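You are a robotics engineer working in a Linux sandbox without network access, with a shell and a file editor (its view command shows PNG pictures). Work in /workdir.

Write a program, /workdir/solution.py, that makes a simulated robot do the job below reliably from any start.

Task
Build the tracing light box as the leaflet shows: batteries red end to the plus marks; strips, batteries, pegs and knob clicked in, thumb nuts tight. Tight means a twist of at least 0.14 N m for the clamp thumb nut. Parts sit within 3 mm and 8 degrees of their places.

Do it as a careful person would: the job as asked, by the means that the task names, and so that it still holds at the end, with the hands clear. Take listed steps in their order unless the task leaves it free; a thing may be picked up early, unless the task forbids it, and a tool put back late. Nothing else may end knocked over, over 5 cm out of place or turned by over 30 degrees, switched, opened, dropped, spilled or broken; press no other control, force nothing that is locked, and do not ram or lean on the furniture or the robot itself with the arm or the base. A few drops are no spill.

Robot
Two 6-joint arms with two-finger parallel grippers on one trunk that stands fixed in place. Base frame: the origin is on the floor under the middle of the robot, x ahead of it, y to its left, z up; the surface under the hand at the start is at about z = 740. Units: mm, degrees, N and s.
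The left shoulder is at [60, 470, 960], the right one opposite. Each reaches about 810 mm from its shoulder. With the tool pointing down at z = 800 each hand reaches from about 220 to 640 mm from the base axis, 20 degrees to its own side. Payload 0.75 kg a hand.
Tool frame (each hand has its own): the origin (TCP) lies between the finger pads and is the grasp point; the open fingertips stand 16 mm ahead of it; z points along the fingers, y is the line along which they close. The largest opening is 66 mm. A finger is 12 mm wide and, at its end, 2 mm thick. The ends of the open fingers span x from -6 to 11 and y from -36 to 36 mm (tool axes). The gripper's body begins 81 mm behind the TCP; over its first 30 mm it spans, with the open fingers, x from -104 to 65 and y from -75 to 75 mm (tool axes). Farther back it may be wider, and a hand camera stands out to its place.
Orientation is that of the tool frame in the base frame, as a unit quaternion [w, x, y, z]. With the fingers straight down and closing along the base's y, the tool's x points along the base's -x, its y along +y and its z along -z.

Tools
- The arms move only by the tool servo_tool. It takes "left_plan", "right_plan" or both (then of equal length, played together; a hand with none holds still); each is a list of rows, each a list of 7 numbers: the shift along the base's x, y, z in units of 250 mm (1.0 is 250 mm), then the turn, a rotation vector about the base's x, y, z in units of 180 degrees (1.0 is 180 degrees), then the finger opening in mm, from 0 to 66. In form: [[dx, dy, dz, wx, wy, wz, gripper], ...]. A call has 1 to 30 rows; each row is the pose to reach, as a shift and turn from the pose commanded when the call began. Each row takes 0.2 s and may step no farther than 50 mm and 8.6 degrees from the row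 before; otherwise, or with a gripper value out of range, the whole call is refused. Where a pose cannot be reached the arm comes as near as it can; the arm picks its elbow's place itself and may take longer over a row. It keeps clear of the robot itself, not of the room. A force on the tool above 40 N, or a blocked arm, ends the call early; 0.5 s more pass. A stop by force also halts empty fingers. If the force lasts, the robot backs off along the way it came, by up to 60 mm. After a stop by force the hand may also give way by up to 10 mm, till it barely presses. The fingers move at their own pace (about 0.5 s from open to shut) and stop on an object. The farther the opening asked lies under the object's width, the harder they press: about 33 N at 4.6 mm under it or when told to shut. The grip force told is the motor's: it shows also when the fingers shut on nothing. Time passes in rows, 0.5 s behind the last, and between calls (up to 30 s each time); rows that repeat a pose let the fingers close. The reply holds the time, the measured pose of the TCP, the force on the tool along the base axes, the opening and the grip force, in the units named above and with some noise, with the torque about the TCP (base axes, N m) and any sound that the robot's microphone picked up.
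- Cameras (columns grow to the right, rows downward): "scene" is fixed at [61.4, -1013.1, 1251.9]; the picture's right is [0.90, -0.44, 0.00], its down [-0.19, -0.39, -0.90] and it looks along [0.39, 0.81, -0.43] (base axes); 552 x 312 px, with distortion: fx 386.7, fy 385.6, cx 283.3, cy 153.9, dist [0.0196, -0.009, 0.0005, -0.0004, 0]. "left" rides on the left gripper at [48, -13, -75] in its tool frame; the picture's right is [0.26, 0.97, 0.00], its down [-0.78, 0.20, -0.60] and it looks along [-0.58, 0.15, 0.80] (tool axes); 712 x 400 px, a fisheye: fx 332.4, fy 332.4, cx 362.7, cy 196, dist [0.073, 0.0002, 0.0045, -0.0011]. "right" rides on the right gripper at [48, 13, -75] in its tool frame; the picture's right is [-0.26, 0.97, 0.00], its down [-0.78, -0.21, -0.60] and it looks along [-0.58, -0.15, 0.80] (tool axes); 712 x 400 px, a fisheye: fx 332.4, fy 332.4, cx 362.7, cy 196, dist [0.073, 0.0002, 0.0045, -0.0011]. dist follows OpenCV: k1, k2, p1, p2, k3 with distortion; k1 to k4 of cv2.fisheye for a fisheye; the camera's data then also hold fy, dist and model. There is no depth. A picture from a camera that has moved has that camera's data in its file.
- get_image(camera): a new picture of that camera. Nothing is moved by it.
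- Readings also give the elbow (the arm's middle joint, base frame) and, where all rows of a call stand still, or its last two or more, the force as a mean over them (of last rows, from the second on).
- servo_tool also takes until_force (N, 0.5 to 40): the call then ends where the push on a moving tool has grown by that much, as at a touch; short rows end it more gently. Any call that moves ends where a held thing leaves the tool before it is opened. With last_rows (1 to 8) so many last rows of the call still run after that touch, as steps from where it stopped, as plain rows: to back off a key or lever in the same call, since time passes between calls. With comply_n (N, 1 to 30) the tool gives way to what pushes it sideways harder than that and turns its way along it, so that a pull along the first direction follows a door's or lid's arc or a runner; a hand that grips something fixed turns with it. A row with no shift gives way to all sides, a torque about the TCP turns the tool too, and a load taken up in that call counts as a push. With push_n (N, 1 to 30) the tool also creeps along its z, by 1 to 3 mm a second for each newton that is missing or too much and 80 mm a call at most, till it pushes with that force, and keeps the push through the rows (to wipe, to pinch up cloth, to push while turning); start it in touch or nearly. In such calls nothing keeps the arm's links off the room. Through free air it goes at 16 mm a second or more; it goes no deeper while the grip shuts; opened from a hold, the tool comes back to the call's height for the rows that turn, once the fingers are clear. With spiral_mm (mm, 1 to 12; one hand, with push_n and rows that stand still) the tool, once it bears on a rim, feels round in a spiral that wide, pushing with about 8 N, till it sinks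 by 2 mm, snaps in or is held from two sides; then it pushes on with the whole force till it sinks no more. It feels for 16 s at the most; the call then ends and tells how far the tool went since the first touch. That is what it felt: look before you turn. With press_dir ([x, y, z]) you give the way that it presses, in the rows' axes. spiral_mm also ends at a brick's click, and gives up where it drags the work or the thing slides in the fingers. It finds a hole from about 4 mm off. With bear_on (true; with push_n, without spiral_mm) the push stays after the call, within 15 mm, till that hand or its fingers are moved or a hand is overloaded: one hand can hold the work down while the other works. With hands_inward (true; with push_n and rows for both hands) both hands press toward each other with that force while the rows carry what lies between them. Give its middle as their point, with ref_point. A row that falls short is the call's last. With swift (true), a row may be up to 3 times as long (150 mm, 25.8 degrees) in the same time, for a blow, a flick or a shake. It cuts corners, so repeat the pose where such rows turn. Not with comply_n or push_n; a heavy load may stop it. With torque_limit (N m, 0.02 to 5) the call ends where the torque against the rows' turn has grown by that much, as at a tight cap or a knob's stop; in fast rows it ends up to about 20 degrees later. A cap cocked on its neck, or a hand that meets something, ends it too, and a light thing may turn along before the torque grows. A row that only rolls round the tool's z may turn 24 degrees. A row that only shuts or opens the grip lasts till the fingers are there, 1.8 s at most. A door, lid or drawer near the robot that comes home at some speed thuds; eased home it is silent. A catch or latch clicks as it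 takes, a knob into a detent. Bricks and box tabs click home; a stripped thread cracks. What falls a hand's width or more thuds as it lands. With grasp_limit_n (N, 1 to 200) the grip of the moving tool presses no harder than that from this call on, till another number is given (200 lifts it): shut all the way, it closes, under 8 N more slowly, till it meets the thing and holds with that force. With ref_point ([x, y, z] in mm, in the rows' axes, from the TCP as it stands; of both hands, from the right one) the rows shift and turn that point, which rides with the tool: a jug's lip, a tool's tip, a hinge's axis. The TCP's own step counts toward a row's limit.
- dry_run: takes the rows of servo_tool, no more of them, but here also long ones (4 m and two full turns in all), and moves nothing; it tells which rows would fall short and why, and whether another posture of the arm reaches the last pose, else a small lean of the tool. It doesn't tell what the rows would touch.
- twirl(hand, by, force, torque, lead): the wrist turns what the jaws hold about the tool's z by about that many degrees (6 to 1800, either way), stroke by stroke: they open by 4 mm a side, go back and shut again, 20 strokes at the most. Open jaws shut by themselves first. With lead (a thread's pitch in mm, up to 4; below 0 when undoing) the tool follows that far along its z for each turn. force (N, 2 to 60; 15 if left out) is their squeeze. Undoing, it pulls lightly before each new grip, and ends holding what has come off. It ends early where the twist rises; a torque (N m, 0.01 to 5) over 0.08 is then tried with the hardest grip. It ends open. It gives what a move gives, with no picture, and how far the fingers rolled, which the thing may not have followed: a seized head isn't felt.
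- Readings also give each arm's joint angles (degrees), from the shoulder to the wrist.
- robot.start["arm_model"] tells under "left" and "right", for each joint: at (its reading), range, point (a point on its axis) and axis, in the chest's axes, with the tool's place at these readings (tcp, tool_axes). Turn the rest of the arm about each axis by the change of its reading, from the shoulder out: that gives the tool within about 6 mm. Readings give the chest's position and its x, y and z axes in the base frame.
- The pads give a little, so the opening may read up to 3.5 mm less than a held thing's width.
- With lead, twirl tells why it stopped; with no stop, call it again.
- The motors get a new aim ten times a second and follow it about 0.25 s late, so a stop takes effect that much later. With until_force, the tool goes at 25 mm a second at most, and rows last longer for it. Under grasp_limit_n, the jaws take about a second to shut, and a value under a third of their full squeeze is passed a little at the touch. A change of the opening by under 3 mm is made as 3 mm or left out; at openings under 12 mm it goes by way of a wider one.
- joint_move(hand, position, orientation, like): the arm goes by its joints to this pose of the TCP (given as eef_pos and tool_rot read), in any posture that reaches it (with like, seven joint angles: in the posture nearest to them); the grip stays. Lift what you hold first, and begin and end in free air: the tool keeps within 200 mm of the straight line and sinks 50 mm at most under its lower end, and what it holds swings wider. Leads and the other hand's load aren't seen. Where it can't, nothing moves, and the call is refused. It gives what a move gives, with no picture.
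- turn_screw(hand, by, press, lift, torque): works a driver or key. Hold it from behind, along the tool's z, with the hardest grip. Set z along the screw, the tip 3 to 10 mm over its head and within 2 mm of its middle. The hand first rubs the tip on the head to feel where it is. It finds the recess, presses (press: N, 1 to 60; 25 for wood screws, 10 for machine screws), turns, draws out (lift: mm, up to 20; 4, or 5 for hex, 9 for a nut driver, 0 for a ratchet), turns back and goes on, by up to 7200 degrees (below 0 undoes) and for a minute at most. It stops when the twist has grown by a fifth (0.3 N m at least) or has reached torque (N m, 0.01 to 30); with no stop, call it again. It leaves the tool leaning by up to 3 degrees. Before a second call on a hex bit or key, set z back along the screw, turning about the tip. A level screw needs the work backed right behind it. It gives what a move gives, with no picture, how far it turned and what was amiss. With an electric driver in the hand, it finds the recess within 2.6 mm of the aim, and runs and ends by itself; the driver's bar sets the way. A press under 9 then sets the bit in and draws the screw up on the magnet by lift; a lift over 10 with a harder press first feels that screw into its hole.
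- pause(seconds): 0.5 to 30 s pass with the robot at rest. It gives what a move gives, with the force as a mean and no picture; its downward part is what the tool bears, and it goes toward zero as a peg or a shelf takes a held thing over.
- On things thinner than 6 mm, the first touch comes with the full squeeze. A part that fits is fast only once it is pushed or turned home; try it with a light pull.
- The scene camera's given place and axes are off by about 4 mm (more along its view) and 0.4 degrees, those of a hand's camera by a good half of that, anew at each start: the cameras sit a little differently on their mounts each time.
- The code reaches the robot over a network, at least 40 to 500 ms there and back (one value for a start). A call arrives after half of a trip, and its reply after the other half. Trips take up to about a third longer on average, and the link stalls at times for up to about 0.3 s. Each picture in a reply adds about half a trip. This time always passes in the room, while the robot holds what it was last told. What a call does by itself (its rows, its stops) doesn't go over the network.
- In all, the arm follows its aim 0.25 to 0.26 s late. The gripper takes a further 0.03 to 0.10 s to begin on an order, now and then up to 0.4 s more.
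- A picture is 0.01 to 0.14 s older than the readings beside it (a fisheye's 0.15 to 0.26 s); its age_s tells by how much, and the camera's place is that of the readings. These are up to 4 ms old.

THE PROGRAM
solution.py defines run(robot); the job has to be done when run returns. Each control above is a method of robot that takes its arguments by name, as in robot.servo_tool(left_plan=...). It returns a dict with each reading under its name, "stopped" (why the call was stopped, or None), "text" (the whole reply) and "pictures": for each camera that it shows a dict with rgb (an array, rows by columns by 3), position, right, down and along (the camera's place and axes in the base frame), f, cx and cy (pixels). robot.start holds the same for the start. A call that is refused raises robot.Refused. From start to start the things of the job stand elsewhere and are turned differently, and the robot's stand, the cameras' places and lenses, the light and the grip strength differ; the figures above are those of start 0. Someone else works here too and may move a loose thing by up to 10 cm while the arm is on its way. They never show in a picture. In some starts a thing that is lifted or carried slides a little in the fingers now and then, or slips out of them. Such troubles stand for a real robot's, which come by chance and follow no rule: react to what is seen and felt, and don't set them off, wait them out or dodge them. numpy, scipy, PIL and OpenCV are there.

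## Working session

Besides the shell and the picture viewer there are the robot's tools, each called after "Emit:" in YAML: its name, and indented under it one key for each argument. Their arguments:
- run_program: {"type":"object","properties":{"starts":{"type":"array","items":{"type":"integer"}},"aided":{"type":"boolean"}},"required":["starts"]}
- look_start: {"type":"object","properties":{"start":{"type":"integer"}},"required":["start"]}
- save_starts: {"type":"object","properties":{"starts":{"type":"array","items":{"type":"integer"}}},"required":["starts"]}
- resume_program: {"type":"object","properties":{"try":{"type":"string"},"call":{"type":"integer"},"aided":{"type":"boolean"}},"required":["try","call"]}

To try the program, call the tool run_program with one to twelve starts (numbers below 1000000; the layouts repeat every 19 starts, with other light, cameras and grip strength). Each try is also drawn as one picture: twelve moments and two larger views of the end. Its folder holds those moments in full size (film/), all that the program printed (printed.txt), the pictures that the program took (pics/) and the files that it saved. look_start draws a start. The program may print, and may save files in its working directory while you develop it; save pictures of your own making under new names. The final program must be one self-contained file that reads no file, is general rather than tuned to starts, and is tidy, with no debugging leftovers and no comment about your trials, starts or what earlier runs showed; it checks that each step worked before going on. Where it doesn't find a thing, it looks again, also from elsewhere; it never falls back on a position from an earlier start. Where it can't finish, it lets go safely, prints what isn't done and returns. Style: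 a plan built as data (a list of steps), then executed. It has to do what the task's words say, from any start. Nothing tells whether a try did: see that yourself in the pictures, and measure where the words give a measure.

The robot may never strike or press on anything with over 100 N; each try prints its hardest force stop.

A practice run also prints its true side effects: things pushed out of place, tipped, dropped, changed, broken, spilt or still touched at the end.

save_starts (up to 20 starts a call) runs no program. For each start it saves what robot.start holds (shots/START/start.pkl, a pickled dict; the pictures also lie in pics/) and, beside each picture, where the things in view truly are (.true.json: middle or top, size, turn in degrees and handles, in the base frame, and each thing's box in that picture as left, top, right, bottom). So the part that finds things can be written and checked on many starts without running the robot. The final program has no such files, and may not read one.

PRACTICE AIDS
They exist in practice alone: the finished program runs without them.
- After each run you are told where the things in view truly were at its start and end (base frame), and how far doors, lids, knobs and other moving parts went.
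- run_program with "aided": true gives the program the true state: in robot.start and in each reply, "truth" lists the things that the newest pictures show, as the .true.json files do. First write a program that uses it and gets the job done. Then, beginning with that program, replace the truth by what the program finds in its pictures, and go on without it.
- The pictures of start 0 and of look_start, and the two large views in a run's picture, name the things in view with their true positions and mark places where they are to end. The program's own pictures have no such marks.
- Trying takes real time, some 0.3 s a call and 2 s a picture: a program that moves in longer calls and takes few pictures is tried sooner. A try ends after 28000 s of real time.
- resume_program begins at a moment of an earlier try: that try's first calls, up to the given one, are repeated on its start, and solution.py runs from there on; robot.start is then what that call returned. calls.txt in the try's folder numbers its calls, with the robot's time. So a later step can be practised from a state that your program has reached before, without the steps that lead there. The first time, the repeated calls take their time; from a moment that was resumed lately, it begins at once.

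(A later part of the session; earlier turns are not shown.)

```bash
cd /workdir && cat src/f_rig.py src/g_arm.py
```

```text
# ----------------------------------------------------------------------------------------------
# What is known of the robot's errors and of its place at the board
# ----------------------------------------------------------------------------------------------

class Calibration:
    """A Kalman filter. For each arm: joint offsets, joint play and camera mount; then the base's pose."""

    OFFSET = np.array([1.0, 1.0, 1.0, 2.2, 2.2, 2.2])
    PLAY = np.array([0.08, 0.05, 0.05, 0.15, 0.12, 0.15])
    MOUNT = np.array([2.0, 2.0, 2.0, 0.2, 0.2, 0.2])
    BASE = np.array([40.0, 40.0, 8.0, 0.05, 0.05, 5.0])
    FIRST = dict(left=0, right=18)

    def __init__(self):
        self.base = pose((0, 0, -749))
        self.state = np.zeros(42)
        self.spread = np.diag(np.r_[np.tile(np.r_[self.OFFSET, self.PLAY, self.MOUNT], 2), self.BASE] ** 2)

    def offsets(self, side, state=None):
        own = (self.state if state is None else state)[self.FIRST[side]:]
        return own[:6] + own[6:12]

    def mount(self, side, state=None):
        return moved(camera_mount(side), (self.state if state is None else state)[self.FIRST[side] + 12:][:6])

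    def base_pose(self, state=None):
        return moved(HERE, (self.state if state is None else state)[36:]) @ self.base

    def tool(self, side, joints, told, state=None):
        """The tool's pose at the board, from its joint angles and its pose as told."""
        bent = links(side, joints + self.offsets(side, state))[0] @ inv(links(side, joints)[0])
        return self.base_pose(state) @ bent @ told

    def camera(self, side, joints, told, state=None):
        return self.tool(side, joints, told, state) @ self.mount(side, state)

    def board_slopes(self, side, joints, told):
        """How the board seems to step in a picture for a change of each entry of the state."""
        here = self.camera(side, joints, told)
        slopes = np.zeros((6, 42))
        for k in np.r_[self.FIRST[side]:self.FIRST[side] + 18, 36:42]:
            there = self.camera(side, joints, told, self.state + 1e-3 * np.eye(42)[k])
            slopes[:, k] = gap(HERE, here @ inv(there)) / 1e-3
        return slopes

    def learn(self, slopes, step, information):
        """Takes in a step that was fitted with this filter's own spread as its prior."""
        gain = self.spread @ slopes.T
        prior = slopes @ gain
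        self.state = self.state + gain @ np.linalg.solve(prior, step)
        self.spread = self.spread - gain @ np.linalg.solve(np.eye(6) + information @ prior, information) @ gain.T
        self.spread = (self.spread + self.spread.T) / 2

    def arm_moved(self, side, change):
        """The play in the joints is the less known the farther they have turned."""
        own = self.FIRST[side] + 6 + np.arange(6)
        kept = np.ones(42)
        kept[own] = np.exp(-(np.abs(change) + 0.2 * np.abs(change).max()) / 8)
        self.state *= kept
        self.spread *= np.outer(kept, kept)
        self.spread[own, own] += self.PLAY ** 2 * (1 - kept[own] ** 2)

    def board_moved(self, by, degrees):
        self.spread[36:, 36:] += np.diag(np.array([by, by, 0, 0, 0, degrees]) ** 2)


def is_mat(rgb):
    r, g, b = np.moveaxis(rgb, -1, 0)
    return (g > 1.1 * r + 3) & (g > 1.02 * b) & (g > 45)


def rough_board(pictures):
    """The board's pose in the pictures' frame to a few centimetres, from where they show the green mat."""
    cell, size = 6, 260
    votes, seen = np.zeros((size, size), np.float32), np.zeros((size, size), np.float32)
    centre = np.mean([p.pose[:2, 3] for p in pictures], 0)
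    ground = np.dstack([*np.meshgrid(*[(np.arange(size) - size / 2) * cell] * 2), np.zeros((size, size))])
    ground[..., :2] += centre
    for picture in pictures:
        pixels = picture.project(ground)
        shown = picture.shows(pixels) & (np.linalg.norm(ground - picture.pose[:3, 3], axis=2) < 2.5 * picture.pose[2, 3])
        votes += shown * np.where(is_mat(picture.colours(pixels)), 1.0, -0.6)
        seen += shown
    best = (0.0, None)
    for yaw in range(-24, 25, 3):
        x, y, _ = np.moveaxis((ground - np.r_[centre, 0])[50:-50, 50:-50] @ rot(Z, yaw), -1, 0)
        mat = (x > MAT_X[0]) & (x < MAT_X[1]) & (y > MAT_Y[0]) & (y < MAT_Y[1])
        template = (mat & ~((np.abs(x) < 85) & (y > -180) & (y < 95))).astype(np.float32)
        _, score, _, at = cv2.minMaxLoc(cv2.matchTemplate(votes / np.maximum(seen, 1), template, cv2.TM_CCORR))
        if score > best[0]:
            best = score, pose(np.r_[centre + (np.array(at) - 50) * cell, 0], rot(Z, yaw))
    return best[1] if best[0] > 300 else None


def finger_step(picture, mount, opening, spread):
    """The step of the camera's mount that lays the fingers' edges on those in the picture, with its information."""
    along = [np.linspace(0.04, 0.85, 22), np.linspace(0.2, 0.8, 8), np.linspace(0.04, 0.85, 22)]
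    points = np.vstack([a + (b - a) * u[:, None] for (a, b), u in zip(FINGER_EDGES, along)])
    runs = np.repeat(unit(FINGER_EDGES[:, 1] - FINGER_EDGES[:, 0]), [len(u) for u in along], axis=0)
    ahead, inner = (np.vstack(both_fingers(p, opening)) for p in (points + 0.3 * runs, np.tile((3, 3, 3), (len(points), 1))))
    points = np.vstack(both_fingers(points, opening))
    step, information = np.zeros(6), np.zeros((6, 6))
    for reach in (18, 9, 4, 2):
        def pixels_at(where, change):
            return picture.pixel(apply(inv(moved(mount, step + change)), where))
        pixels = pixels_at(points, 0)
        normal = unit(pixels_at(ahead, 0) - pixels)[:, ::-1] * (1, -1)
        normal *= np.sign(((pixels - pixels_at(inner, 0)) * normal).sum(1))[:, None]
        steps = np.arange(-reach - 2, reach + 2.1, 0.25)
        grey = picture.colours(pixels[:, None] + steps[:, None] * normal[:, None]).mean(2).clip(1) + 60
        rise = np.log(grey[:, 8:] / grey[:, :-8]) * (grey[:, :-8] < 190)
        near = np.exp(-0.5 * ((np.arange(rise.shape[1]) - rise.argmax(1)[:, None]) / 5) ** 2)
        share = near * np.maximum(grey[:, 8:] - grey[:, :-8], 0) ** 2
        offset = (share * steps[4:-4]).sum(1) / (share.sum(1) + 1e-9)
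        slopes = np.column_stack([((pixels_at(points, 0.01 * e) - pixels) * normal).sum(1) / 0.01 for e in np.eye(6)])
        change, information, like = settle(slopes, offset[:, None], 1.0 * (rise.max(1) > 0.2)[:, None], np.linalg.inv(spread),
                                           -step, np.zeros((1, 6)), np.geomspace(reach / 1.5, 0.8, 6))
        step = step + change
    return (step, information) if like.mean() > 0.55 else None
# ----------------------------------------------------------------------------------------------
# Moving a soft arm
# ----------------------------------------------------------------------------------------------

STIFFNESS = np.array([3700.0, 3900.0, 3600.0, 1000.0, 1000.0, 1000.0])   # N mm for a degree
ROW_UNITS = np.array([250, 250, 250, 180, 180, 180])
REACH, LEAST_PITCH, OPEN, EMPTY = 603.0, 6.0, 66.0, 2.0


def give(side, joints):
    """By how many degrees each joint sags under the arm's weight, and how far friction holds it back."""
    tool, elbow, wrist, axes = links(side, joints)
    hand = wrist + 100 * tool[:3, 2]

    def torque(joint, pivot, at):
        return axes[joint] @ np.cross(at - pivot, -Z)
    sag = np.array([0, 0.00245 * torque(1, shoulder(side), hand), 0.0019 * torque(2, elbow, hand),
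                    0.005 * torque(3, wrist, hand), 0.005 * torque(4, wrist, hand), 0])
    return sag, np.array([0.31, 0.12, 0.26, 0.15, 0.12, 0.15]) + np.array([0, 0.5, 0.25, 0.2, 0.2, 0]) * np.abs(sag)


def eased(count):
    u = np.arange(1, count + 1) / count
    return u * u * (3 - 2 * u)


class Arm:
    """One arm. Poses are those of the tool at the board; joint angles are as the arm reads them."""

    def __init__(self, robot, calibration, side):
        self.robot, self.calibration, self.side = robot, calibration, side
        self.joints, self.command, self.anchored, self.held, self.hold = None, None, False, None, None
        self.shunned = {}    # for a kind of part, the added cost of grips that have failed
        self.clicked = False
        self.take(robot.start)
        self.jaws = min(OPEN, round(self.opening))

    def take(self, reply):
        def read(name):
            return reply[f"{self.side}_{name}"]
        joints = np.delete(np.array(read("joint angles"), float), 2)
        if self.joints is not None:
            self.calibration.arm_moved(self.side, joints - self.joints)
        self.joints, self.opening, self.reply = joints, read("opening"), reply
        self.told = pose(read("eef_pos"), Rotation.from_quat(np.roll(read("tool_rot"), -1)).as_matrix())
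        self.wrench = np.r_[read("contact_force"), read("ft_torque")]
        self.listen(reply)

    def listen(self, reply):
        sounds = " ".join(line for line in reply["text"].splitlines() if "heard" in line)
        self.clicked |= "snap" in sounds or "click" in sounds

    @property
    def tool(self):
        return self.calibration.tool(self.side, self.joints, self.told)

    def tool_at(self, joints):
        return self.calibration.base_pose() @ links(self.side, joints + self.calibration.offsets(self.side))[0]

    def leeway(self, tools):
        """For tool poses: the joint angles, and the mm or degrees that they leave to the nearest limit."""
        offsets = self.calibration.offsets(self.side)
        joints, stretch = postures(self.side, inv(self.calibration.base_pose()) @ tools)
        joints = joints - offsets
        spare = np.minimum(joints - JOINT_LOW, JOINT_HIGH - joints).min(-1)
        return joints, np.minimum(np.minimum(spare, joints[..., 4] - LEAST_PITCH), np.minimum(REACH - stretch, 1.5 * (joints[..., 2] - 20)))

    def solve(self, tool, spare=4.0):
        """The joint angles for a tool pose, or None where the arm cannot take it."""
        joints, leeway = self.leeway(tool)
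        return joints if leeway > spare else None

    def exact_joints(self):
        """The joint angles, more finely than they are read."""
        slopes = jacobian(self.side, self.joints)[:3, :3]
        miss = self.told[:3, 3] - links(self.side, self.joints)[0][:3, 3]
        return self.joints + np.r_[np.linalg.solve(slopes.T @ slopes + 4 * np.eye(3), slopes.T @ miss), 0, 0, 0]

    def bend(self, joints, force, at=None):
        """How far the motors' aim must lie beyond these angles for the tool to press with a force at a point."""
        torque = np.cross(np.zeros(3) if at is None else at - self.tool_at(joints)[:3, 3], force)
        to_base = self.calibration.base_pose()[:3, :3]
        return np.r_[np.degrees(np.asarray(force, float) @ to_base), torque @ to_base] @ jacobian(self.side, joints) / STIFFNESS

    def aim(self, joints, way=0):
        """What the motors must be told for the arm to come to these angles, each joint moving its way."""
        sag, band = give(self.side, joints)
        return joints - sag + way * band

    def anchor(self):
        """Gives the motors a known aim at which the arm stays where it is."""
        self.command = self.aim(self.exact_joints())
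        tool = links(self.side, self.command)[0]
        try:
            self.take(self.robot.joint_move(hand=self.side, position=tool[:3, 3].tolist(),
                                            orientation=np.roll(Rotation.from_matrix(tool[:3, :3]).as_quat(), 1).tolist(),
                                            like=np.insert(self.command, 2, 0).tolist()))
            self.anchored = True
        except self.robot.Refused:
            self.anchored = False

    def send(self, aims, jaws=None, **options):
        """Plays aims for the motors, a row each or more; tells whether they all ran."""
        jaws = np.broadcast_to(self.jaws if jaws is None else jaws, len(aims))
        rows, last = [], self.command
        for aim, width in zip(aims, jaws):
            step = gap(links(self.side, last)[0], links(self.side, aim)[0])
            count = int(max(norm(step[:3]) / 44, norm(step[3:]) / 7.8) / (3 if options.get("swift") else 1)) + 1
            rows += [(last + (aim - last) * (k + 1) / count, float(width)) for k in range(count)]
            last = aim
        for first in range(0, len(rows), 30):
            part, start = rows[first:first + 30], links(self.side, self.command)[0]
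            plan = [(gap(start, links(self.side, aim)[0]) / ROW_UNITS).tolist() + [width] for aim, width in part]
            self.take(self.robot.servo_tool(**{self.side + "_plan": plan}, **options))
            self.command, self.jaws = part[-1]
            halted = self.reply["stopped"] or "out of reach" in self.reply["text"]
            if halted:
                self.anchor()
            if self.held and self.jaws == 0 and self.opening < EMPTY:
                raise Trouble(f"the {self.held.name} slipped out of the fingers")
            if halted:
                return False
        return True

    def leading(self, path, start):
        """The aims that take the arm along a path of joint angles, and the way in which each joint arrives."""
        aims, last, way = [], start, np.zeros(6)
        for joints in path:
            moving = np.abs(joints - last) > 0.025
            way, last = np.where(moving, np.sign(joints - last), way), np.where(moving, joints, last)
            aims.append(self.aim(joints, way))
        return aims, way

    def follow(self, path, jaws=None, **options):
        """Goes along a path of joint angles and comes to rest at its end; tells whether nothing stopped it."""
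        aims, way = self.leading(path, self.exact_joints())
        return self.send(aims + [aims[-1]] * 2 + [self.aim(path[-1], 0.3 * way)], jaws, **options)

    def sweep(self, corners, speed=30.0):
        """Joint angles along straight lines in joint space, about speed mm a row, easing in and out."""
        corners = np.array([self.exact_joints(), *corners])
        lengths = [max(norm(jacobian(self.side, (a + b) / 2)[:3] @ (b - a)), 4 * np.abs(b - a).max(), 1e-6)
                   for a, b in zip(corners, corners[1:])]
        marks = np.r_[0, np.cumsum(lengths)]
        at = eased(int(marks[-1] / speed) + 2) * marks[-1]
        return np.column_stack([np.interp(at, marks, column) for column in corners.T])

    def line(self, start, end, count):
        """Joint angles along a straight line of the tool; None where that leaves the arm's reach."""
        path = [self.solve(moved(start, gap(start, end) * u), -3.5) for u in eased(count)]
        return None if any(joints is None for joints in path) else np.array(path)

    def glide(self, end, speed=8.0, jaws=None):
        """Moves the tool in a straight line, about speed mm a row."""
        step = gap(self.tool, end)
        path = self.line(self.tool, end, int(max(norm(step[:3]), 2.5 * norm(step[3:])) / speed) + 2)
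        if path is None:
            raise Trouble("a place is out of reach")
        return self.follow(path, jaws)

    def miss(self, tool):
        """From the fingertips to where they are in this tool pose."""
        return apply(tool, TIP) - apply(self.tool, TIP)

    def relax(self):
        """Lets the arm stop pressing on whatever it touches."""
        self.send([self.aim(self.exact_joints())] * 2)

    def rock(self, tool, radius, rows, force=0.0, at=None):
        """Circles the tool about a pose, in circles that die down, and presses down with a force at a point."""
        k = np.arange(1, rows + 1)
        radii = radius * np.minimum(np.minimum(4 * k / rows, 1), 2.4 * (1 - k / rows))
        circles = radii[:, None] * np.c_[np.cos(0.9 * k), np.sin(0.9 * k), 0 * k]
        path = self.leeway(np.array([shifted(tool, shift) for shift in circles]))[0]
        aims = self.leading(path, self.exact_joints())[0] + [self.aim(path[-1])] * 2
        return self.send(np.array(aims) + self.bend(path[-1], -force * Z, at=at))

    def set_jaws(self, width, **options):
        self.send([self.command] * 2, width, **options)
```

```bash
cd /workdir && cat src/i_find.py
```

```text
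# ----------------------------------------------------------------------------------------------
# Finding the parts
# ----------------------------------------------------------------------------------------------

CELL = 2.0
MAP_X, MAP_Y = np.arange(-250, 290, CELL), np.arange(-640, 520, CELL)
MAP = np.dstack(np.meshgrid(MAP_X, MAP_Y, indexing="ij"))
LEAFLET = Shape([block((-3, 0), (-210, 210), (0, 297), "white"), block((-1, 120), (-205, 205), (0, 60), "white")], 50)
LEAFLET_LEAN = 20


def ramp(value, zero, one):
    return np.clip((value - zero) / (one - zero), 0, 1)


def paint_images(picture):
    """For each paint, how much each pixel looks like it, from 0 to 1, judged against what lies around."""
    rgb = picture.image
    r, g, b = np.moveaxis(rgb, -1, 0)
    top = np.maximum(np.maximum(r, g), b) + 8
    ruddy, yellow = (r - g) / top, (g - b) / top
    rows, columns = top.shape
    pixels = np.dstack(np.meshgrid(np.arange(1.5, columns, 4), np.arange(1.5, rows, 4)))
    _, solid, normal = (scene := Scene([(BOARD, HERE)])).cast(picture.pose[:3, 3], picture.rays(pixels).reshape(-1, 3))
    behind = scene.looks(solid, normal)[0].reshape(pixels.shape[:2])

    def whole(small):
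        return cv2.resize(small.astype(np.float32), (columns, rows))

    def table_mean(image):
        use = ((behind == PAINT["table"]) & picture.free[1::4, 1::4] & (np.abs(yellow[1::4, 1::4] - 0.15) < 0.17)).astype(np.float32)
        return whole(cv2.GaussianBlur(use * image[1::4, 1::4], (0, 0), 9) / (cv2.GaussianBlur(use, (0, 0), 9) + 1e-6))
    mat, wood = whole(behind == PAINT["mat"]), whole(ndimage.binary_dilation(behind == PAINT["wood"]))
    table = whole(behind == PAINT["table"])
    warm = table * np.maximum(table_mean(ruddy + yellow), 0.07) + wood * (1 - table) * 0.3 + (1 - table) * (1 - wood) * 0.4
    least = np.maximum(0.16 + 0.16 * wood, table * (table_mean(ruddy) + 0.1))
    on_rack = ((solid == RACK) & (normal[:, 2] > 0.7)).reshape(behind.shape)
    bare = on_rack & picture.free[1::4, 1::4] & (ruddy[1::4, 1::4] > 0)
    if bare.sum() > 20:
        rack = whole(ndimage.binary_dilation(on_rack))
        warm += rack * (np.clip(np.quantile((ruddy + yellow)[1::4, 1::4][bare], 0.4), 0.07, 0.3) - warm)
        least += rack * (np.clip(np.median(ruddy[1::4, 1::4][bare]) + 0.08, 0.16, 0.32) - least)
    pale = ramp((ruddy + yellow) / warm, 0.75, 0.45) * ramp(ruddy, -0.11, -0.05)
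    glare = mat * (1 - wood) * ramp(g, 205, 235) * ramp(ruddy, -0.04, 0)
    return dict(
        blue=ramp(yellow, -0.1, -0.2),
        red=ramp(ruddy, 0.3, 0.5) * ramp(yellow, 0.16, 0.08),
        orange=np.maximum(ramp(ruddy - least, 0, 0.09) * ramp(yellow, 0.08, 0.16) * ramp(yellow - ruddy, 0.16, 0.08),
                          mat * (1 - wood) * ramp(r, 244, 252) * ramp(ruddy, 0.08, 0.14) * ramp(yellow, 0.4, 0.33)),
        brass=np.maximum(ramp(yellow - 0.1 * (1 - mat), 0.17, 0.28) * ramp(yellow - ruddy, 0.06, 0.16), 0.6 * glare),
        black=ramp(top, 165, 120) * ramp(np.maximum(np.abs(ruddy), np.abs(ruddy + yellow)), 0.2, 0.1) * ramp(ruddy, -0.15, -0.09),
        led=ramp(yellow - table * table_mean(yellow), 0.04, 0.12) * ramp(ruddy, 0.14, 0.08) * ramp(ruddy, -0.1, -0.05) * ramp(g, 120, 160),
        white=pale * ramp(top, 115, 160), grey=pale * ramp(top, 60, 90))


def likeness(picture, paints, pixels):
    """How much the picture looks like any of these paints at the pixels."""
    if picture.paints is None:
        picture.paints = {name: (255 * image).astype(np.uint8) for name, image in paint_images(picture).items()}
    grid = np.asarray(pixels, np.float32).reshape(len(pixels), -1, 2)
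    found = [cv2.remap(picture.paints[name], grid[..., 0], grid[..., 1], cv2.INTER_LINEAR) for name in paints]
    return np.max(found, axis=0).reshape(pixels.shape[:-1]) / 255


def height_map(bodies):
    """The level of the broad surfaces of these bodies over the map's cells."""
    scene, heights = Scene(bodies), np.full(MAP.shape[:2], TABLE_LEVEL, np.float32)
    for middle, reach in zip(scene.middle, scene.extent):
        if min(reach[:2]) > 8:
            under = np.ix_(np.abs(MAP_X - middle[0]) <= reach[0], np.abs(MAP_Y - middle[1]) <= reach[1])
            heights[under] = np.maximum(heights[under], middle[2] + reach[2])
    return heights


HEIGHTS = height_map([(BOARD, HERE)])


def paint_map(pictures, paints, heights):
    """How much each cell of the map, at these heights, looks like the paints, and whether it was seen."""
    ground = np.dstack([MAP, heights])
    total, weight = np.zeros(heights.shape), np.zeros(heights.shape)
    for picture in pictures:
        eye = picture.pose[:3, 3]
        near = tuple(slice(*np.searchsorted(axis, (at - 2 * eye[2], at + 2 * eye[2]))) for axis, at in zip((MAP_X, MAP_Y), eye))
        if ground[near].size:
            pixels, ray = picture.project(ground[near]), ground[near] - eye
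            steep = picture.shows(pixels) * ramp(-unit(ray)[..., 2], 0.45, 0.95) ** 2 * (250 / np.linalg.norm(ray, axis=2)) ** 2
            total[near] += steep * likeness(picture, paints, pixels)
            weight[near] += steep
    return (total / np.maximum(weight, 1e-3)).astype(np.float32), (weight > 0.01).astype(np.float32)


def find_leaflet(pictures):
    """The pose of the leaflet's stand, by its lower edge."""
    pale, seen = paint_map(pictures, ("grey",), np.full(MAP.shape[:2], TABLE_LEVEL))
    pale = (pale - 0.4) * seen * (MAP[..., 0] > MAT_X[1])
    grid, best = np.dstack(np.meshgrid(np.arange(-50, 51), np.arange(-120, 121), indexing="ij")) * CELL, (0, None)
    for yaw in range(-16, 17, 2):
        x, y = np.moveaxis(grid @ rot(Z, yaw)[:2, :2], -1, 0)
        template = ((np.abs(y) < 208) & (np.abs(x) < 20)) * np.sign(x) - ((np.abs(np.abs(y) - 220) < 12) & (x > 0) & (x < 20))
        _, score, _, (j, i) = cv2.minMaxLoc(cv2.filter2D(pale, -1, template.astype(np.float32), borderType=cv2.BORDER_CONSTANT))
        if score > best[0]:
            best = score, pose((MAP_X[i], MAP_Y[j], TABLE_LEVEL), rot(Z, yaw) @ rot(Y, LEAFLET_LEAN))
    return best[1] if best[0] > 500 else None


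def candidates(kind, pictures, heights, allowed):
    """Places and headings, best first, where the pictures show a patch of the kind's size and paints."""
    length, width, tall = np.ptp(kind.shape.skin @ kind.rests[0][0].T, axis=0)
    patch, seen = paint_map(pictures, [name for name in kind.paints if name != "grey"], heights + kind.raised + 0.7 * tall)
    half = int(np.hypot(length, width) / 2 / CELL) + 12
    grid = np.dstack(np.meshgrid(*[np.arange(-half, half + 1) * CELL] * 2, indexing="ij"))
    responses, yaws = [], np.arange(0, 180, 6) if max(length, width) > 40 else np.arange(0, 180, 45)
    for yaw in yaws:
        out = (np.abs(grid @ rot(Z, yaw)[:2, :2]) - (length / 2, width / 2)).max(2)
        inner, ring = (cv2.filter2D(patch, -1, k) / np.maximum(cv2.filter2D(seen, -1, k), least) for mask, least in
                       ((out < -0.5, 0.7), ((out > 5) & (out < 15), 0.3)) for k in [(mask / mask.sum()).astype(np.float32)])
        responses.append(inner - 1.3 * ring)
    best = np.max(responses, axis=0) * allowed
    peaks = np.argwhere((best == ndimage.maximum_filter(best, 7)) & (best > 0.17))
    return [(np.r_[MAP[i, j], heights[i, j] + kind.raised], yaws[np.argmax([r[i, j] for r in responses])])
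            for i, j in sorted(peaks, key=lambda peak: -best[tuple(peak)])]


def evidence(kind, T, views):
    """How well the colours in the views bear out a part at this pose (up to 1), and the shift that they suggest."""
    score, shift, weight = 0.0, np.zeros(3), 0.0
    for picture, others in views:
        outline = picture.project(apply(T, kind.shape.skin))
        scale = picture.focal[0] / norm(T[:3, 3] - picture.pose[:3, 3])
        step = max(np.sqrt(cv2.contourArea(cv2.convexHull(outline.astype(np.float32))) / 350), 0.9)
        margin = int(max((7 if kind.shape.size < 20 else 4) * scale / step, 2))
        low = np.maximum(outline.min(0) - margin * step, 0)
        high = np.minimum(outline.max(0) + margin * step, picture.free.shape[::-1])
        if (high - low < 2 * step).any():
            continue
        pixels = np.dstack(np.meshgrid(np.arange(low[0], high[0], step), np.arange(low[1], high[1], step)))
        hull = np.zeros(pixels.shape[:2], np.uint8)
        cv2.fillConvexPoly(hull, cv2.convexHull(np.round((outline - low) / step).astype(np.int32)), 1)
        pixels = pixels[(cv2.dilate(hull, np.ones((2 * margin + 1,) * 2, np.uint8)) > 0) & picture.shows(pixels)]
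        scene = Scene([(kind.shape, T)] + others)
        _, solid, normal = scene.cast(picture.pose[:3, 3], picture.rays(pixels))
        paint, own = scene.looks(solid, normal)[0], (solid >= 0) & (solid < scene.first[1])
        painted = np.isin(paint, [PAINT[name] for name in kind.paints])
        counted = own & (painted | (normal[:, 2] > 0.7) & (paint == PAINT["alloy"]))
        if counted.sum() > 10:
            inside = likeness(picture, kind.paints, pixels)
            for name in {"blue", "red"} & set(kind.paints):
                inside = np.where(paint == PAINT[name], likeness(picture, [name], pixels), inside)
            around = ~own & ~painted & ~np.isin(paint, (PAINT["alloy"], PAINT["hole"]))
            outside = likeness(picture, [name for name in kind.paints if name not in ("led", "grey")], pixels)
            sharp = counted.sum() * (step / scale) ** 2 * min(scale, 2.5) ** 2
            score += sharp * (inside[counted].sum() - 0.7 * outside[around].sum()) / counted.sum()
            share = np.where(own | around, outside, 0) + 1e-6
            middles = picture.on_level(np.array([pixels[own].mean(0), share @ pixels / share.sum()]), T[2, 3])
            shift += sharp * (middles[1] - middles[0])
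            weight += sharp
    return score / max(weight, 1e-9), shift / max(weight, 1e-9)


def marked(kind, T, views):
    """How well the views show a small part's LEDs or hole where this pose has them, from -1 to 1; 0 if hidden."""
    shape = kind.shape
    marks = np.flatnonzero(np.isin(shape.paint, (PAINT["led"], PAINT["hole"])))
    if len(marks) == 0 or shape.size > 60:
        return 0.0
    leds = shape.paint[marks[0]] == PAINT["led"]
    around = np.array([(np.cos(a), np.sin(a), 0) for a in np.arange(8) * np.pi / 4])
    votes = [0.0]
    for (picture, others), face in itertools.product(views, BOTH):
        eye = picture.pose[:3, 3]
        sharp = face * unit(eye - T[:3, 3]) @ T[:3, 2] * picture.focal[0] / norm(eye - T[:3, 3])
        if sharp < 0.3:
            continue
        height = (shape.high if face > 0 else shape.low)[2] * Z
        spots = shape.middle[marks] * (1, 1, 0) if leds else 1.6 * around
        points = apply(T, np.vstack([spots, spots + (5, 0, 0) if leds else 6.5 * around]) + height)
        depth = Scene([(shape, T)] + others).cast(eye, unit(points - eye))[0]
        pixels = picture.project(points)
        clear = (picture.shows(pixels) & (depth > np.linalg.norm(points - eye, axis=1) - 1.5)).reshape(2, -1).all(0)
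        if clear.sum() >= 3:
            spot, side = picture.colours(pixels).reshape(2, -1, 3)[:, clear] + 10
            contrast = (np.median(side[:, 2] / side[:, 1] - spot[:, 2] / spot[:, 1]) / 0.05 if leds
                        else (1 - spot.mean() / side.mean()) / 0.1)
            there = abs(shape.middle[marks[0], 2] + face * shape.half[marks[0], 2] - height[2]) < 1
            votes.append((np.clip(contrast - 1, -1, 1) if there else np.clip(1 - contrast, -1, 0)) * min(sharp, 1))
    return float(np.clip(max(votes) + min(votes), -1, 1))


def lying_spread(place, lift, lean, turn):
    return np.diag(np.array([place, place, lift, lean, lean, turn], float) ** 2)


def askew(kind, T):
    """By how many degrees a part is off the nearest of the ways in which it lies on a level surface."""
    if kind.round:
        return min(abs(angle(T[:3, 2], Z) - angle(s * axes[:, 2], Z)) for axes, _ in kind.rests for s in BOTH)
    return min(angle(T[2, :3], s * axes[2]) for axes, _ in kind.rests for s in BOTH)


def among_fittings(points):
    """Whether any of these points lies over or next to what stands on the board."""
    return Scene([(FITTINGS, HERE)]).distance(np.c_[points[:, :2], level(points) + 4], 5).min() < 2


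def on_flat_ground(kind, T):
    """Whether a part at this pose has nothing but level mat or table under it."""
    outline = apply(T, kind.shape.skin * 1.1)
    return not kind.raised and np.ptp(level(outline)) == 0 and not among_fittings(outline)


def worth_of(kind, fit, views):
    """How well the views bear out a fit. On the pale fittings, a strip needs its LEDs to be seen."""
    marks = marked(kind, fit.pose, views)
    return (evidence(kind, fit.pose, views)[0] + 0.6 * fit.match + 0.25 * marks - 0.003 * askew(kind, fit.pose)
            - 0.03 * (fit.pose[2, 2] < -0.7) - 0.55 * (kind.pitch and marks < 0.3 and among_fittings(fit.pose[None, :3, 3])))


def fit_part(kind, views, guess, spread, reaches, tries=40, colour_weight=0.6):
    """Fits a part; one with a row of like marks is also tried whole marks farther along."""
    def merit(fit):
        return fit.match + colour_weight * evidence(kind, fit.pose, views)[0]
    best = fit_body(views, kind.shape, guess, spread, reaches, None, tries)
    for way in BOTH if kind.pitch else ():
        for _ in range(5):
            other = fit_body(views, kind.shape, best.pose @ pose(way * kind.pitch * X), spread, (10, 4), None, 16)
            if merit(other) < merit(best) + 0.04:
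                break
            best = other
    return best


def best_of(accounts):
    return max(accounts, key=lambda account: account[0])


def identify(kind, spot, yaw, views):
    """Accounts of a part lying near a spot, in the likeliest of the ways it can lie: the worth and the fit of each."""
    guesses, long = [], kind.shape.size > 20
    for rest, (axes, period) in enumerate(kind.rests):
        for turn in yaw + np.arange(0, max(period, 1), 180 if long else 30):
            lying = rot(Z, turn) @ axes
            points = kind.shape.skin @ lying.T
            T = pose(spot - np.r_[(points.min(0) + points.max(0))[:2] / 2, points[:, 2].min()], lying)
            score, shift = evidence(kind, T, views[:2])
            guess = score, T, rest
            if not long:
                guess = max(guess, (evidence(kind, shifted(T, shift), views[:2])[0], shifted(T, shift), rest), key=lambda g: g[0])
            guesses.append(guess)
    for socket, turn in itertools.product(kind.sockets, (0,) if kind.round else range(0, 180, 20)):
        if norm((socket - spot)[:2]) < 12:
            guesses.append((evidence(kind, pose(socket, rot(Z, turn)), views[:2])[0], pose(socket, rot(Z, turn)), -1))
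    guesses.sort(key=lambda guess: -guess[0])
    tried, accounts = [], []
    for score, T, rest in guesses:
        if tried and (score < max(0.1, guesses[0][0] - 0.3) or tried.count(rest) >= (2 if long else 3)):
            continue
        tried.append(rest)
        place, lift, lean = (0.6, 0.6, 1.5) if rest < 0 else (2, 0.8, 1.5) if on_flat_ground(kind, T) else (2, 4, 7)
        fit = fit_part(kind, views, T, lying_spread(place * (1 + long), lift, lean, 6 if long else 12), (10, 4), 24)
        accounts.append((worth_of(kind, fit, views) + 0.12 * (rest < 0), fit))
    return accounts


def best_views(pictures, point, size, others, count=3):
    """Those of the pictures that show most of what lies about a point."""
    around = point + size * np.array([(np.cos(a), np.sin(a), 0) for a in np.arange(8) * np.pi / 4] + [(0, 0, 0)])
    merits = []
    for picture in pictures:
        ray = point - picture.pose[:3, 3]
        merits.append(picture.shows(picture.project(around)).mean() ** 2 * ramp(-unit(ray)[2], 0.1, 0.8) / norm(ray))
    return [(pictures[k], others) for k in np.argsort(merits)[::-1][:count] if merits[k] > 0.1 * max(merits)]


def search(wanted, pictures, bodies, heights, allowed):
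    """The parts that the pictures show besides the given bodies; wanted: so many of each of some like kinds."""
    found, failures, total, like = [], 0, sum(wanted.values()), KINDS[next(iter(wanted))]
    for spot, yaw in candidates(like, pictures, heights, allowed):
        others = bodies + [(KINDS[name].shape, fit.pose) for _, name, fit in map(best_of, found)]
        if Scene(others).distance(spot[None] + (0, 0, 5))[0] < 1.5:
            continue
        views = best_views(pictures, spot + (0, 0, 5), like.shape.size, others)
        accounts = [(worth, name, fit) for name in wanted for worth, fit in [best_of(identify(KINDS[name], spot, yaw, views))]]
        worth, name, fit = best_of(accounts)
        if worth > 0.62 and (Scene(others).distance(apply(fit.pose, KINDS[name].shape.skin)) < -1.2).mean() < 0.15 + 0.2 * bool(like.sockets):
            found.append(accounts)
        else:
            failures += 1
        if sum(best_of(accounts)[0] > 1.0 for accounts in found) >= total or len(found) + failures >= total + 7:
            break
    found = sorted(found, key=lambda accounts: -best_of(accounts)[0])[:total]
    names = [k for k, count in enumerate(wanted.values()) for _ in range(count)]
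    choice = max(set(itertools.permutations(names, len(found))), key=lambda c: sum(a[k][0] for a, k in zip(found, c)))
    return [Thing(name, fit.pose, worth) for worth, name, fit in (accounts[k] for accounts, k in zip(found, choice))]
```

```bash
cd /workdir && cat src/j_plan.py
```

```text
# ----------------------------------------------------------------------------------------------
# Choosing how to hold a part
# ----------------------------------------------------------------------------------------------

DEPTHS = {7.0: 0.0, 5.5: 0.0, 4.0: 0.15, 2.5: 0.6, 1.0: 1.2, -0.5: 1.9, -2.0: 2.8}   # fingertips beyond the middle: cost
PLAYS = {6.5: 0.0, 3.5: 0.5}                                                            # room for each finger: cost
HOVER = 32.0


@cache
def grips(name):
    """All the ways of holding a kind of part: the tool's poses in its frame, the widths and the costs."""
    kind, found = KINDS[name], []
    for line, width, middle, cost in kind.pinches:
        for sign, turn in itertools.product((1,) if kind.round and line is X else BOTH,
                                            (0,) if kind.round and line is Z else np.arange(0, 360, 5)):
            z = rot(line, turn) @ np.roll(line, 1)
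            axes = frame(z, np.cross(sign * line, z))
            found += [(pose(middle - axes @ (TIP - depth * Z), axes), width, cost + extra) for depth, extra in DEPTHS.items()]
    tools, widths, costs = (np.array(column) for column in zip(*found))
    cameras = tools @ pose(CAMERA_PLACE, frame(CAMERA_VIEW, Y))
    seen = (kind.shape.skin[::3] - cameras[:, None, :3, 3]) @ cameras[:, :3, :3]
    unseen = (np.abs(seen[..., 0]) > 1.6 * seen[..., 2]) | (np.abs(seen[..., 1]) > 0.68 * seen[..., 2])
    return tools, widths, costs + 3 * unseen.mean(1)


def shun(arm, name, grip):
    """Makes a grip that has failed, and those much like it, dearer."""
    tools = grips(name)[0]
    like = (np.einsum("gij,ij->g", tools[:, :3, :3], grip[:3, :3]) > 2.97) & (np.linalg.norm(tools[:, :3, 3] - grip[:3, 3], axis=1) < 8)
    arm.shunned[name] = arm.shunned.get(name, 0) + 0.7 * like


def twins(kind, T):
    return T @ np.array([pose(axes=axes) for axes in kind.twins])


def tilt_of(tools):
    return np.degrees(np.arccos(np.clip(-tools[..., 2, 2], -1, 1)))


def floor_room(tools, widths):
    """Roughly how far the hand stays above the bare mat and table."""
    tips = tools[..., :3, :3] @ TIP + tools[..., :3, 3]
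    lowest_tip = tips[..., 2] - 4.8 * np.abs(tools[..., 2, 0]) - (widths / 2 + 2) * np.abs(tools[..., 2, 1])
    lowest_body = (tools[..., 2, :3] @ BODY_CORNERS.T).min(-1) + tools[..., 2, 3] - BODY_MARGIN
    return np.minimum(lowest_tip - level(tips), lowest_body - TABLE_LEVEL)


def ease(arm, tools, widths, spare=5):
    """How awkward these tool poses are for an arm; infinite where it cannot take them or the table is in the way."""
    cost = np.full(tools.shape[:-2], np.inf)
    near = tools[..., 2, 2] < -0.5
    tools = tools[near]
    joints, leeway = arm.leeway(tools)
    awkward = ((tilt_of(tools) / 38) ** 2 + (joints[:, 5] / 150) ** 2 + (joints[:, 3] / 100) ** 2
               + 2.5 * ramp(leeway, 22, 5) ** 2 + 0.6 * ramp(joints[:, 4], 35, 10)
               + 1.5 * ramp(-tools[:, 2, :3] @ CAMERA_VIEW, 0.55, 0.1) ** 2)
    cost[near] = np.where((leeway > spare) & (floor_room(tools, np.broadcast_to(widths, near.shape)[near]) > 0.4), awkward, np.inf)
    return cost


def cramped(room):
    return 0.16 * np.maximum(3.0 - room, 0) ** 2


def way_out(tool):
    """The steepest way up in which the open fingers slide off what lies between them."""
    return unit(Z - tool[2, 1] * tool[:3, 1])


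def upper_finger(tool):
    """The way to the higher of the two fingers; it shrinks to nothing where they are level."""
    return tool[:3, 1] * np.clip(tool[2, 1] / 0.3, -1, 1)


def best_tool(arms, tools, opening, others, onward, extra=0.0):
    """Of some tool poses, the easiest that has room and from which the arm can go on by a shift: arm and pose."""
    arms, scene, best = list(arms), Scene(others), (np.inf, None, None)
    costs = np.array([np.maximum(ease(arm, tools, opening), ease(arm, shifted(tools, onward), opening, 2)) + extra for arm in arms])
    for a, k in zip(*np.unravel_index(np.argsort(costs, axis=None)[:600], costs.shape)):
        if costs[a, k] >= best[0]:
            break
        room = hand_room(scene, tools[k], opening, 4)
        if room > 0.6 and costs[a, k] + cramped(room) < best[0]:
            best = costs[a, k] + cramped(room), arms[a], tools[k]
    if best[1] is None:
        raise Trouble("there is no room for the fingers")
    return best[1:]


class Site:
    """The choices of an arm for one part at some poses: costs by pose and grip, made truer on demand."""

    def __init__(self, arm, name, poses, others, chosen=slice(None), leaning=False, twists=(0,)):
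        self.lying, self.twist = np.repeat(poses, len(twists), axis=0), np.tile(np.abs(twists), len(poses))
        poses = np.array([moved(T, np.r_[0, 0, 0, 0, 0, twist]) for T in poses for twist in twists]) if any(twists) else poses
        self.arm, self.shape, self.poses, self.others = arm, KINDS[name].shape, poses, others
        self.grips, self.widths, self.own_cost = (column[chosen] for column in grips(name))
        self.own_cost = self.own_cost + arm.shunned.get(name, np.zeros(len(grips(name)[0])))[chosen]
        self.leaning = np.broadcast_to(leaning, len(poses))
        self.cost = np.full((len(poses), len(self.grips)), np.inf)
        m, g = np.nonzero(poses[:, 2, :3] @ self.grips[:, :3, 2].T < -0.5)
        self.cost[m, g] = ease(arm, poses[m] @ self.grips[g], self.widths[g]) + self.twist[m] / 6
        self.jaws, self.scenes, self.around = np.zeros(self.cost.shape), {}, Scene(others)

    def also(self, motion):
        """Strikes out the choices at which the arm could not go on with this motion of the part."""
        m, g = np.nonzero(np.isfinite(self.cost))
        stuck = self.arm.leeway(motion @ self.poses[m] @ self.grips[g])[1] < 4
        self.cost[m[stuck], g[stuck]] = np.inf
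        return self

    def sift(self):
        """Strikes out at once the choices at which the ends of the fingers would meet something."""
        m, g = np.nonzero(np.isfinite(self.cost))
        if len(m):
            half = (self.widths[g] / 2 + min(PLAYS) + 0.15 * self.twist[m])[:, None, None] * Y
            ends, tools = finger_rings([0, 9, 27]).reshape(-1, 3) + half, self.poses[m] @ self.grips[g]
            points = np.concatenate([ends, ends * (1, -1, 1)], 1) @ tools[:, :3, :3].transpose(0, 2, 1) + tools[:, None, :3, 3]
            blocked = self.around.distance(points.reshape(-1, 3), 1).reshape(len(m), -1).min(1) < 0.4
            self.cost[m[blocked], g[blocked]] = np.inf
        return self

    def check(self, m, g):
        """Looks for room for the hand at one choice; tells whether that had been done before."""
        if self.jaws[m, g]:
            return True
        if m not in self.scenes:
            self.scenes[m] = Scene(self.others + ([] if self.leaning[m] else [(self.shape, self.lying[m])]))
        scene, tool, best = self.scenes[m], self.poses[m] @ self.grips[g], (np.inf, OPEN)
        if hand_room(self.around, tool, self.widths[g], 4) < 0.4:
            self.cost[m, g] = np.inf
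            return False
        for play, extra in PLAYS.items():
            jaws = self.widths[g] + 2 * play + 0.3 * self.twist[m]
            opened = shifted(tool, play * upper_finger(tool)) if self.leaning[m] else tool
            room = hand_room(scene, opened, jaws, 4)
            if room > 0.4 and hand_room(scene, shifted(opened, 12 * way_out(tool)), jaws, 4) > 0.4:
                best = min(best, (extra + cramped(room), jaws))
            if best[0] < 0.5:
                break
        self.cost[m, g] += best[0]
        self.jaws[m, g] = best[1]
        return False

    def varied(self, count):
        """The best grips that have room here, no two of them much alike, with their costs."""
        found, left = [], np.zeros(len(self.widths))
        for _ in range(900):
            total = self.own_cost + self.cost.min(0) + left
            g = total.argmin()
            if np.isinf(total[g]) or len(found) == count:
                break
            if self.check(self.cost[:, g].argmin(), g):
                found.append((g, total[g]))
                same = np.einsum("gij,ij->g", self.grips[:, :3, :3], self.grips[g, :3, :3]) > 2.985
                left[same & (np.linalg.norm(self.grips[:, :3, 3] - self.grips[g, :3, 3], axis=1) < 12)] = np.inf
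        return np.array([g for g, _ in found], int), np.array([cost for _, cost in found])


@dataclass
class Move:
    """One arm takes a part with one grip and brings it to a pose."""
    cost: float
    arm: Arm
    grip: np.ndarray     # the tool in the part's frame
    width: float
    start: np.ndarray
    end: np.ndarray
    jaws: tuple          # the openings at the start and at the end
    choice: int          # which of the poses offered the end is
    lying: np.ndarray = None     # how the part will lie, if it is only laid down
    onward: float = 0.0          # and the cost of going on from there


def cheapest(start, end):
    """The best move from one site to another, or None."""
    for _ in range(500):
        total = start.own_cost + start.cost.min(0) + end.cost.min(0)
        g = total.argmin()
        if np.isinf(total[g]):
            break
        m, n = start.cost[:, g].argmin(), end.cost[:, g].argmin()
        if start.check(m, g) and end.check(n, g):
            return Move(total[g], start.arm, start.grips[g], start.widths[g], start.poses[m], end.poses[n],
                        (start.jaws[m, g], end.jaws[n, g]), n)
    return None


def goal(arm, name, target, others):
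    """The site of a part's place."""
    site = Site(arm, name, twins(KINDS[name], target), others).also(pose(25 * Z))
    if name == "nut":
        site.also(target @ pose(axes=rot(Z, -45)) @ inv(target))
    site.cost *= 1.4
    return site.sift()


def direct_move(arms, thing, target, others):
    """The best way of taking a part straight to its place, or None."""
    moves = [cheapest(Site(arm, thing.name, twins(thing.kind, thing.pose), others).sift(), goal(arm, thing.name, target, others))
             for arm in arms]
    return min(filter(None, moves), key=lambda move: move.cost, default=None)


def set_down(kind, place, axes):
    """The pose of a part with these axes that touches the mat at a place."""
    return pose(np.r_[place[:2], -(kind.shape.skin @ axes[2]).min()], axes)


@cache
def leans(name, rest):
    """The turns from a way of lying out of which a part falls back into it, each with a cost."""
    kind, found = KINDS[name], [(np.eye(3), 0.0)]
    axes = kind.rests[rest][0]
    for line in (X, -X, Y, -Y):
        heights = np.array([set_down(kind, X, rot(line, a) @ axes)[2, 3] for a in range(60)])
        tipping = int(np.argmax(np.diff(heights[::2], append=-1) < 0)) * 2
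        if heights.max() - heights[0] > 1 and heights[tipping] - heights[0] < 6:
            found += [(rot(line, a), 0.4 + a / 30) for a in {min(tipping - 4, 40), min(tipping - 12, 30), min(tipping - 22, 18)} if a > 8]
    return found


def free_spots(others):
    """Places on the mat with room about them, spread all over it."""
    places = np.array([(x, y, 3.0) for x in np.arange(MAT_X[0] + 25, MAT_X[1] - 20, 8) for y in np.arange(MAT_Y[0] + 25, MAT_Y[1] - 20, 8)])
    room = Scene(others).distance(places, 45)
    found = []
    while room.max() > 16:
        found.append(places[room.argmax()])
        room[np.linalg.norm(places - found[-1], axis=1) < 45] = 0
    return found


def resting_places(arms, thing, target, others):
    """Ways of laying a part on the mat: which rest, the pose, and what it costs to go on from there."""
    kind, standing = thing.kind, [(FITTINGS, HERE)] + [body for body in others if body[0] not in (BOARD, TABLE)]
    scene, found = Scene(standing), []
    for spot, (rest, (axes, period)) in itertools.product(free_spots(standing), enumerate(kind.rests)):
        for turn in np.arange(0, max(period, 1), 20):
            T = set_down(kind, spot, rot(Z, turn) @ axes)
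            outline = apply(T, kind.shape.skin[::3])
            room = scene.distance(outline, 30).min() if kind.shape.size > 20 else scene.distance(T[None, :3, 3], 45)[0] - kind.shape.size
            if room > 7 and (level(outline + 0.2 * (outline - spot)) == 0).all():
                found.append((rest, T, 15 * ramp(room, 28, 7) if target is None else 1.5 * ramp(room, 20, 7)))
    rests, poses, cost_of_room = (np.array(column) for column in zip(*found))
    middle = np.mean([apply(arm.calibration.base_pose(), shoulder(arm.side)) for arm in arms], axis=0) + 280 * X
    onward = 25 + 12 * (poses[:, 2, 2] < -0.7) + 6 * (rests > 0) + np.linalg.norm((poses[:, :3, 3] - middle)[:, :2], axis=1) / 40
    for arm, rest in itertools.product(arms, set(rests) if target is not None else ()):
        site, own = goal(arm, thing.name, target, others), rests == rest
        tools = twins(kind, set_down(kind, X, kind.rests[rest][0]))[:, None] @ site.grips
        lying_cost = np.where(floor_room(tools, site.widths + 8) > 0.4, (tilt_of(tools) / 38) ** 2, np.inf)
        site.cost += lying_cost.min(0)
        for g, cost in zip(*site.varied(8)):
            for twin in twins(kind, HERE)[np.isfinite(lying_cost[:, g])]:
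                there = ease(arm, poses[own] @ (twin @ site.grips[g]), site.widths[g] + 8, 9)
                onward[own] = np.minimum(onward[own], there + cost - lying_cost[:, g].min())
    return rests, poses, cost_of_room + onward


def detour(arms, thing, target, others):
    """The best move that lays a part down where it can be taken better, or None."""
    kind, options = thing.kind, []
    rests, lying, onward = resting_places(arms, thing, target, others)
    for arm in arms:
        start, twists = twins(kind, thing.pose), (0, -15, 15, -30, 30) if kind.shape.size < 30 else (0, -12, 12)
        chosen = Site(arm, thing.name, start, others, twists=twists).sift().varied(22)[0]
        if not len(chosen):
            continue
        far = np.linalg.norm(lying[:, :3, 3] - apply(arm.calibration.base_pose(), shoulder(arm.side)), axis=1)
        rank = onward + np.maximum(far - 560, 0) / 25
        offers = []
        for k in np.concatenate([order[rests[order] == rest][:50] for order in [rank.argsort()] for rest in set(rests)]):
            about = lying[k, :3, :3] @ kind.rests[rests[k]][0].T
            for lean, cost in leans(thing.name, rests[k]):
                T = set_down(kind, lying[k, :3, 3], about @ lean @ kind.rests[rests[k]][0])
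                offers += [(k, twin, cost) for twin in twins(kind, T)[::3 if kind.round else 1]]
        which, poses, costs = (np.array(column) for column in zip(*offers))
        end = Site(arm, thing.name, poses, others, chosen, costs > 0)
        end.cost += (costs + onward[which])[:, None]
        move = cheapest(Site(arm, thing.name, start, others, chosen, twists=twists).sift(), end)
        if move:
            move.lying, move.onward = lying[which[move.choice]], onward[which[move.choice]]
            options.append(move)
    return min(options, key=lambda move: move.cost, default=None)


def next_move(arms, thing, target, others, choosy):
    """Straight to the place, or by a detour where that cannot be or (if choosy) is clearly the harder way."""
    direct = direct_move(arms, thing, target, others)
    if direct and (direct.cost < 5.5 or not choosy):
        return direct
    around = detour(arms, thing, target, others)
    if direct and around and direct.cost < 1.5 + around.onward + 0.3 * (around.cost - around.onward):
        return direct
    return around or direct
```

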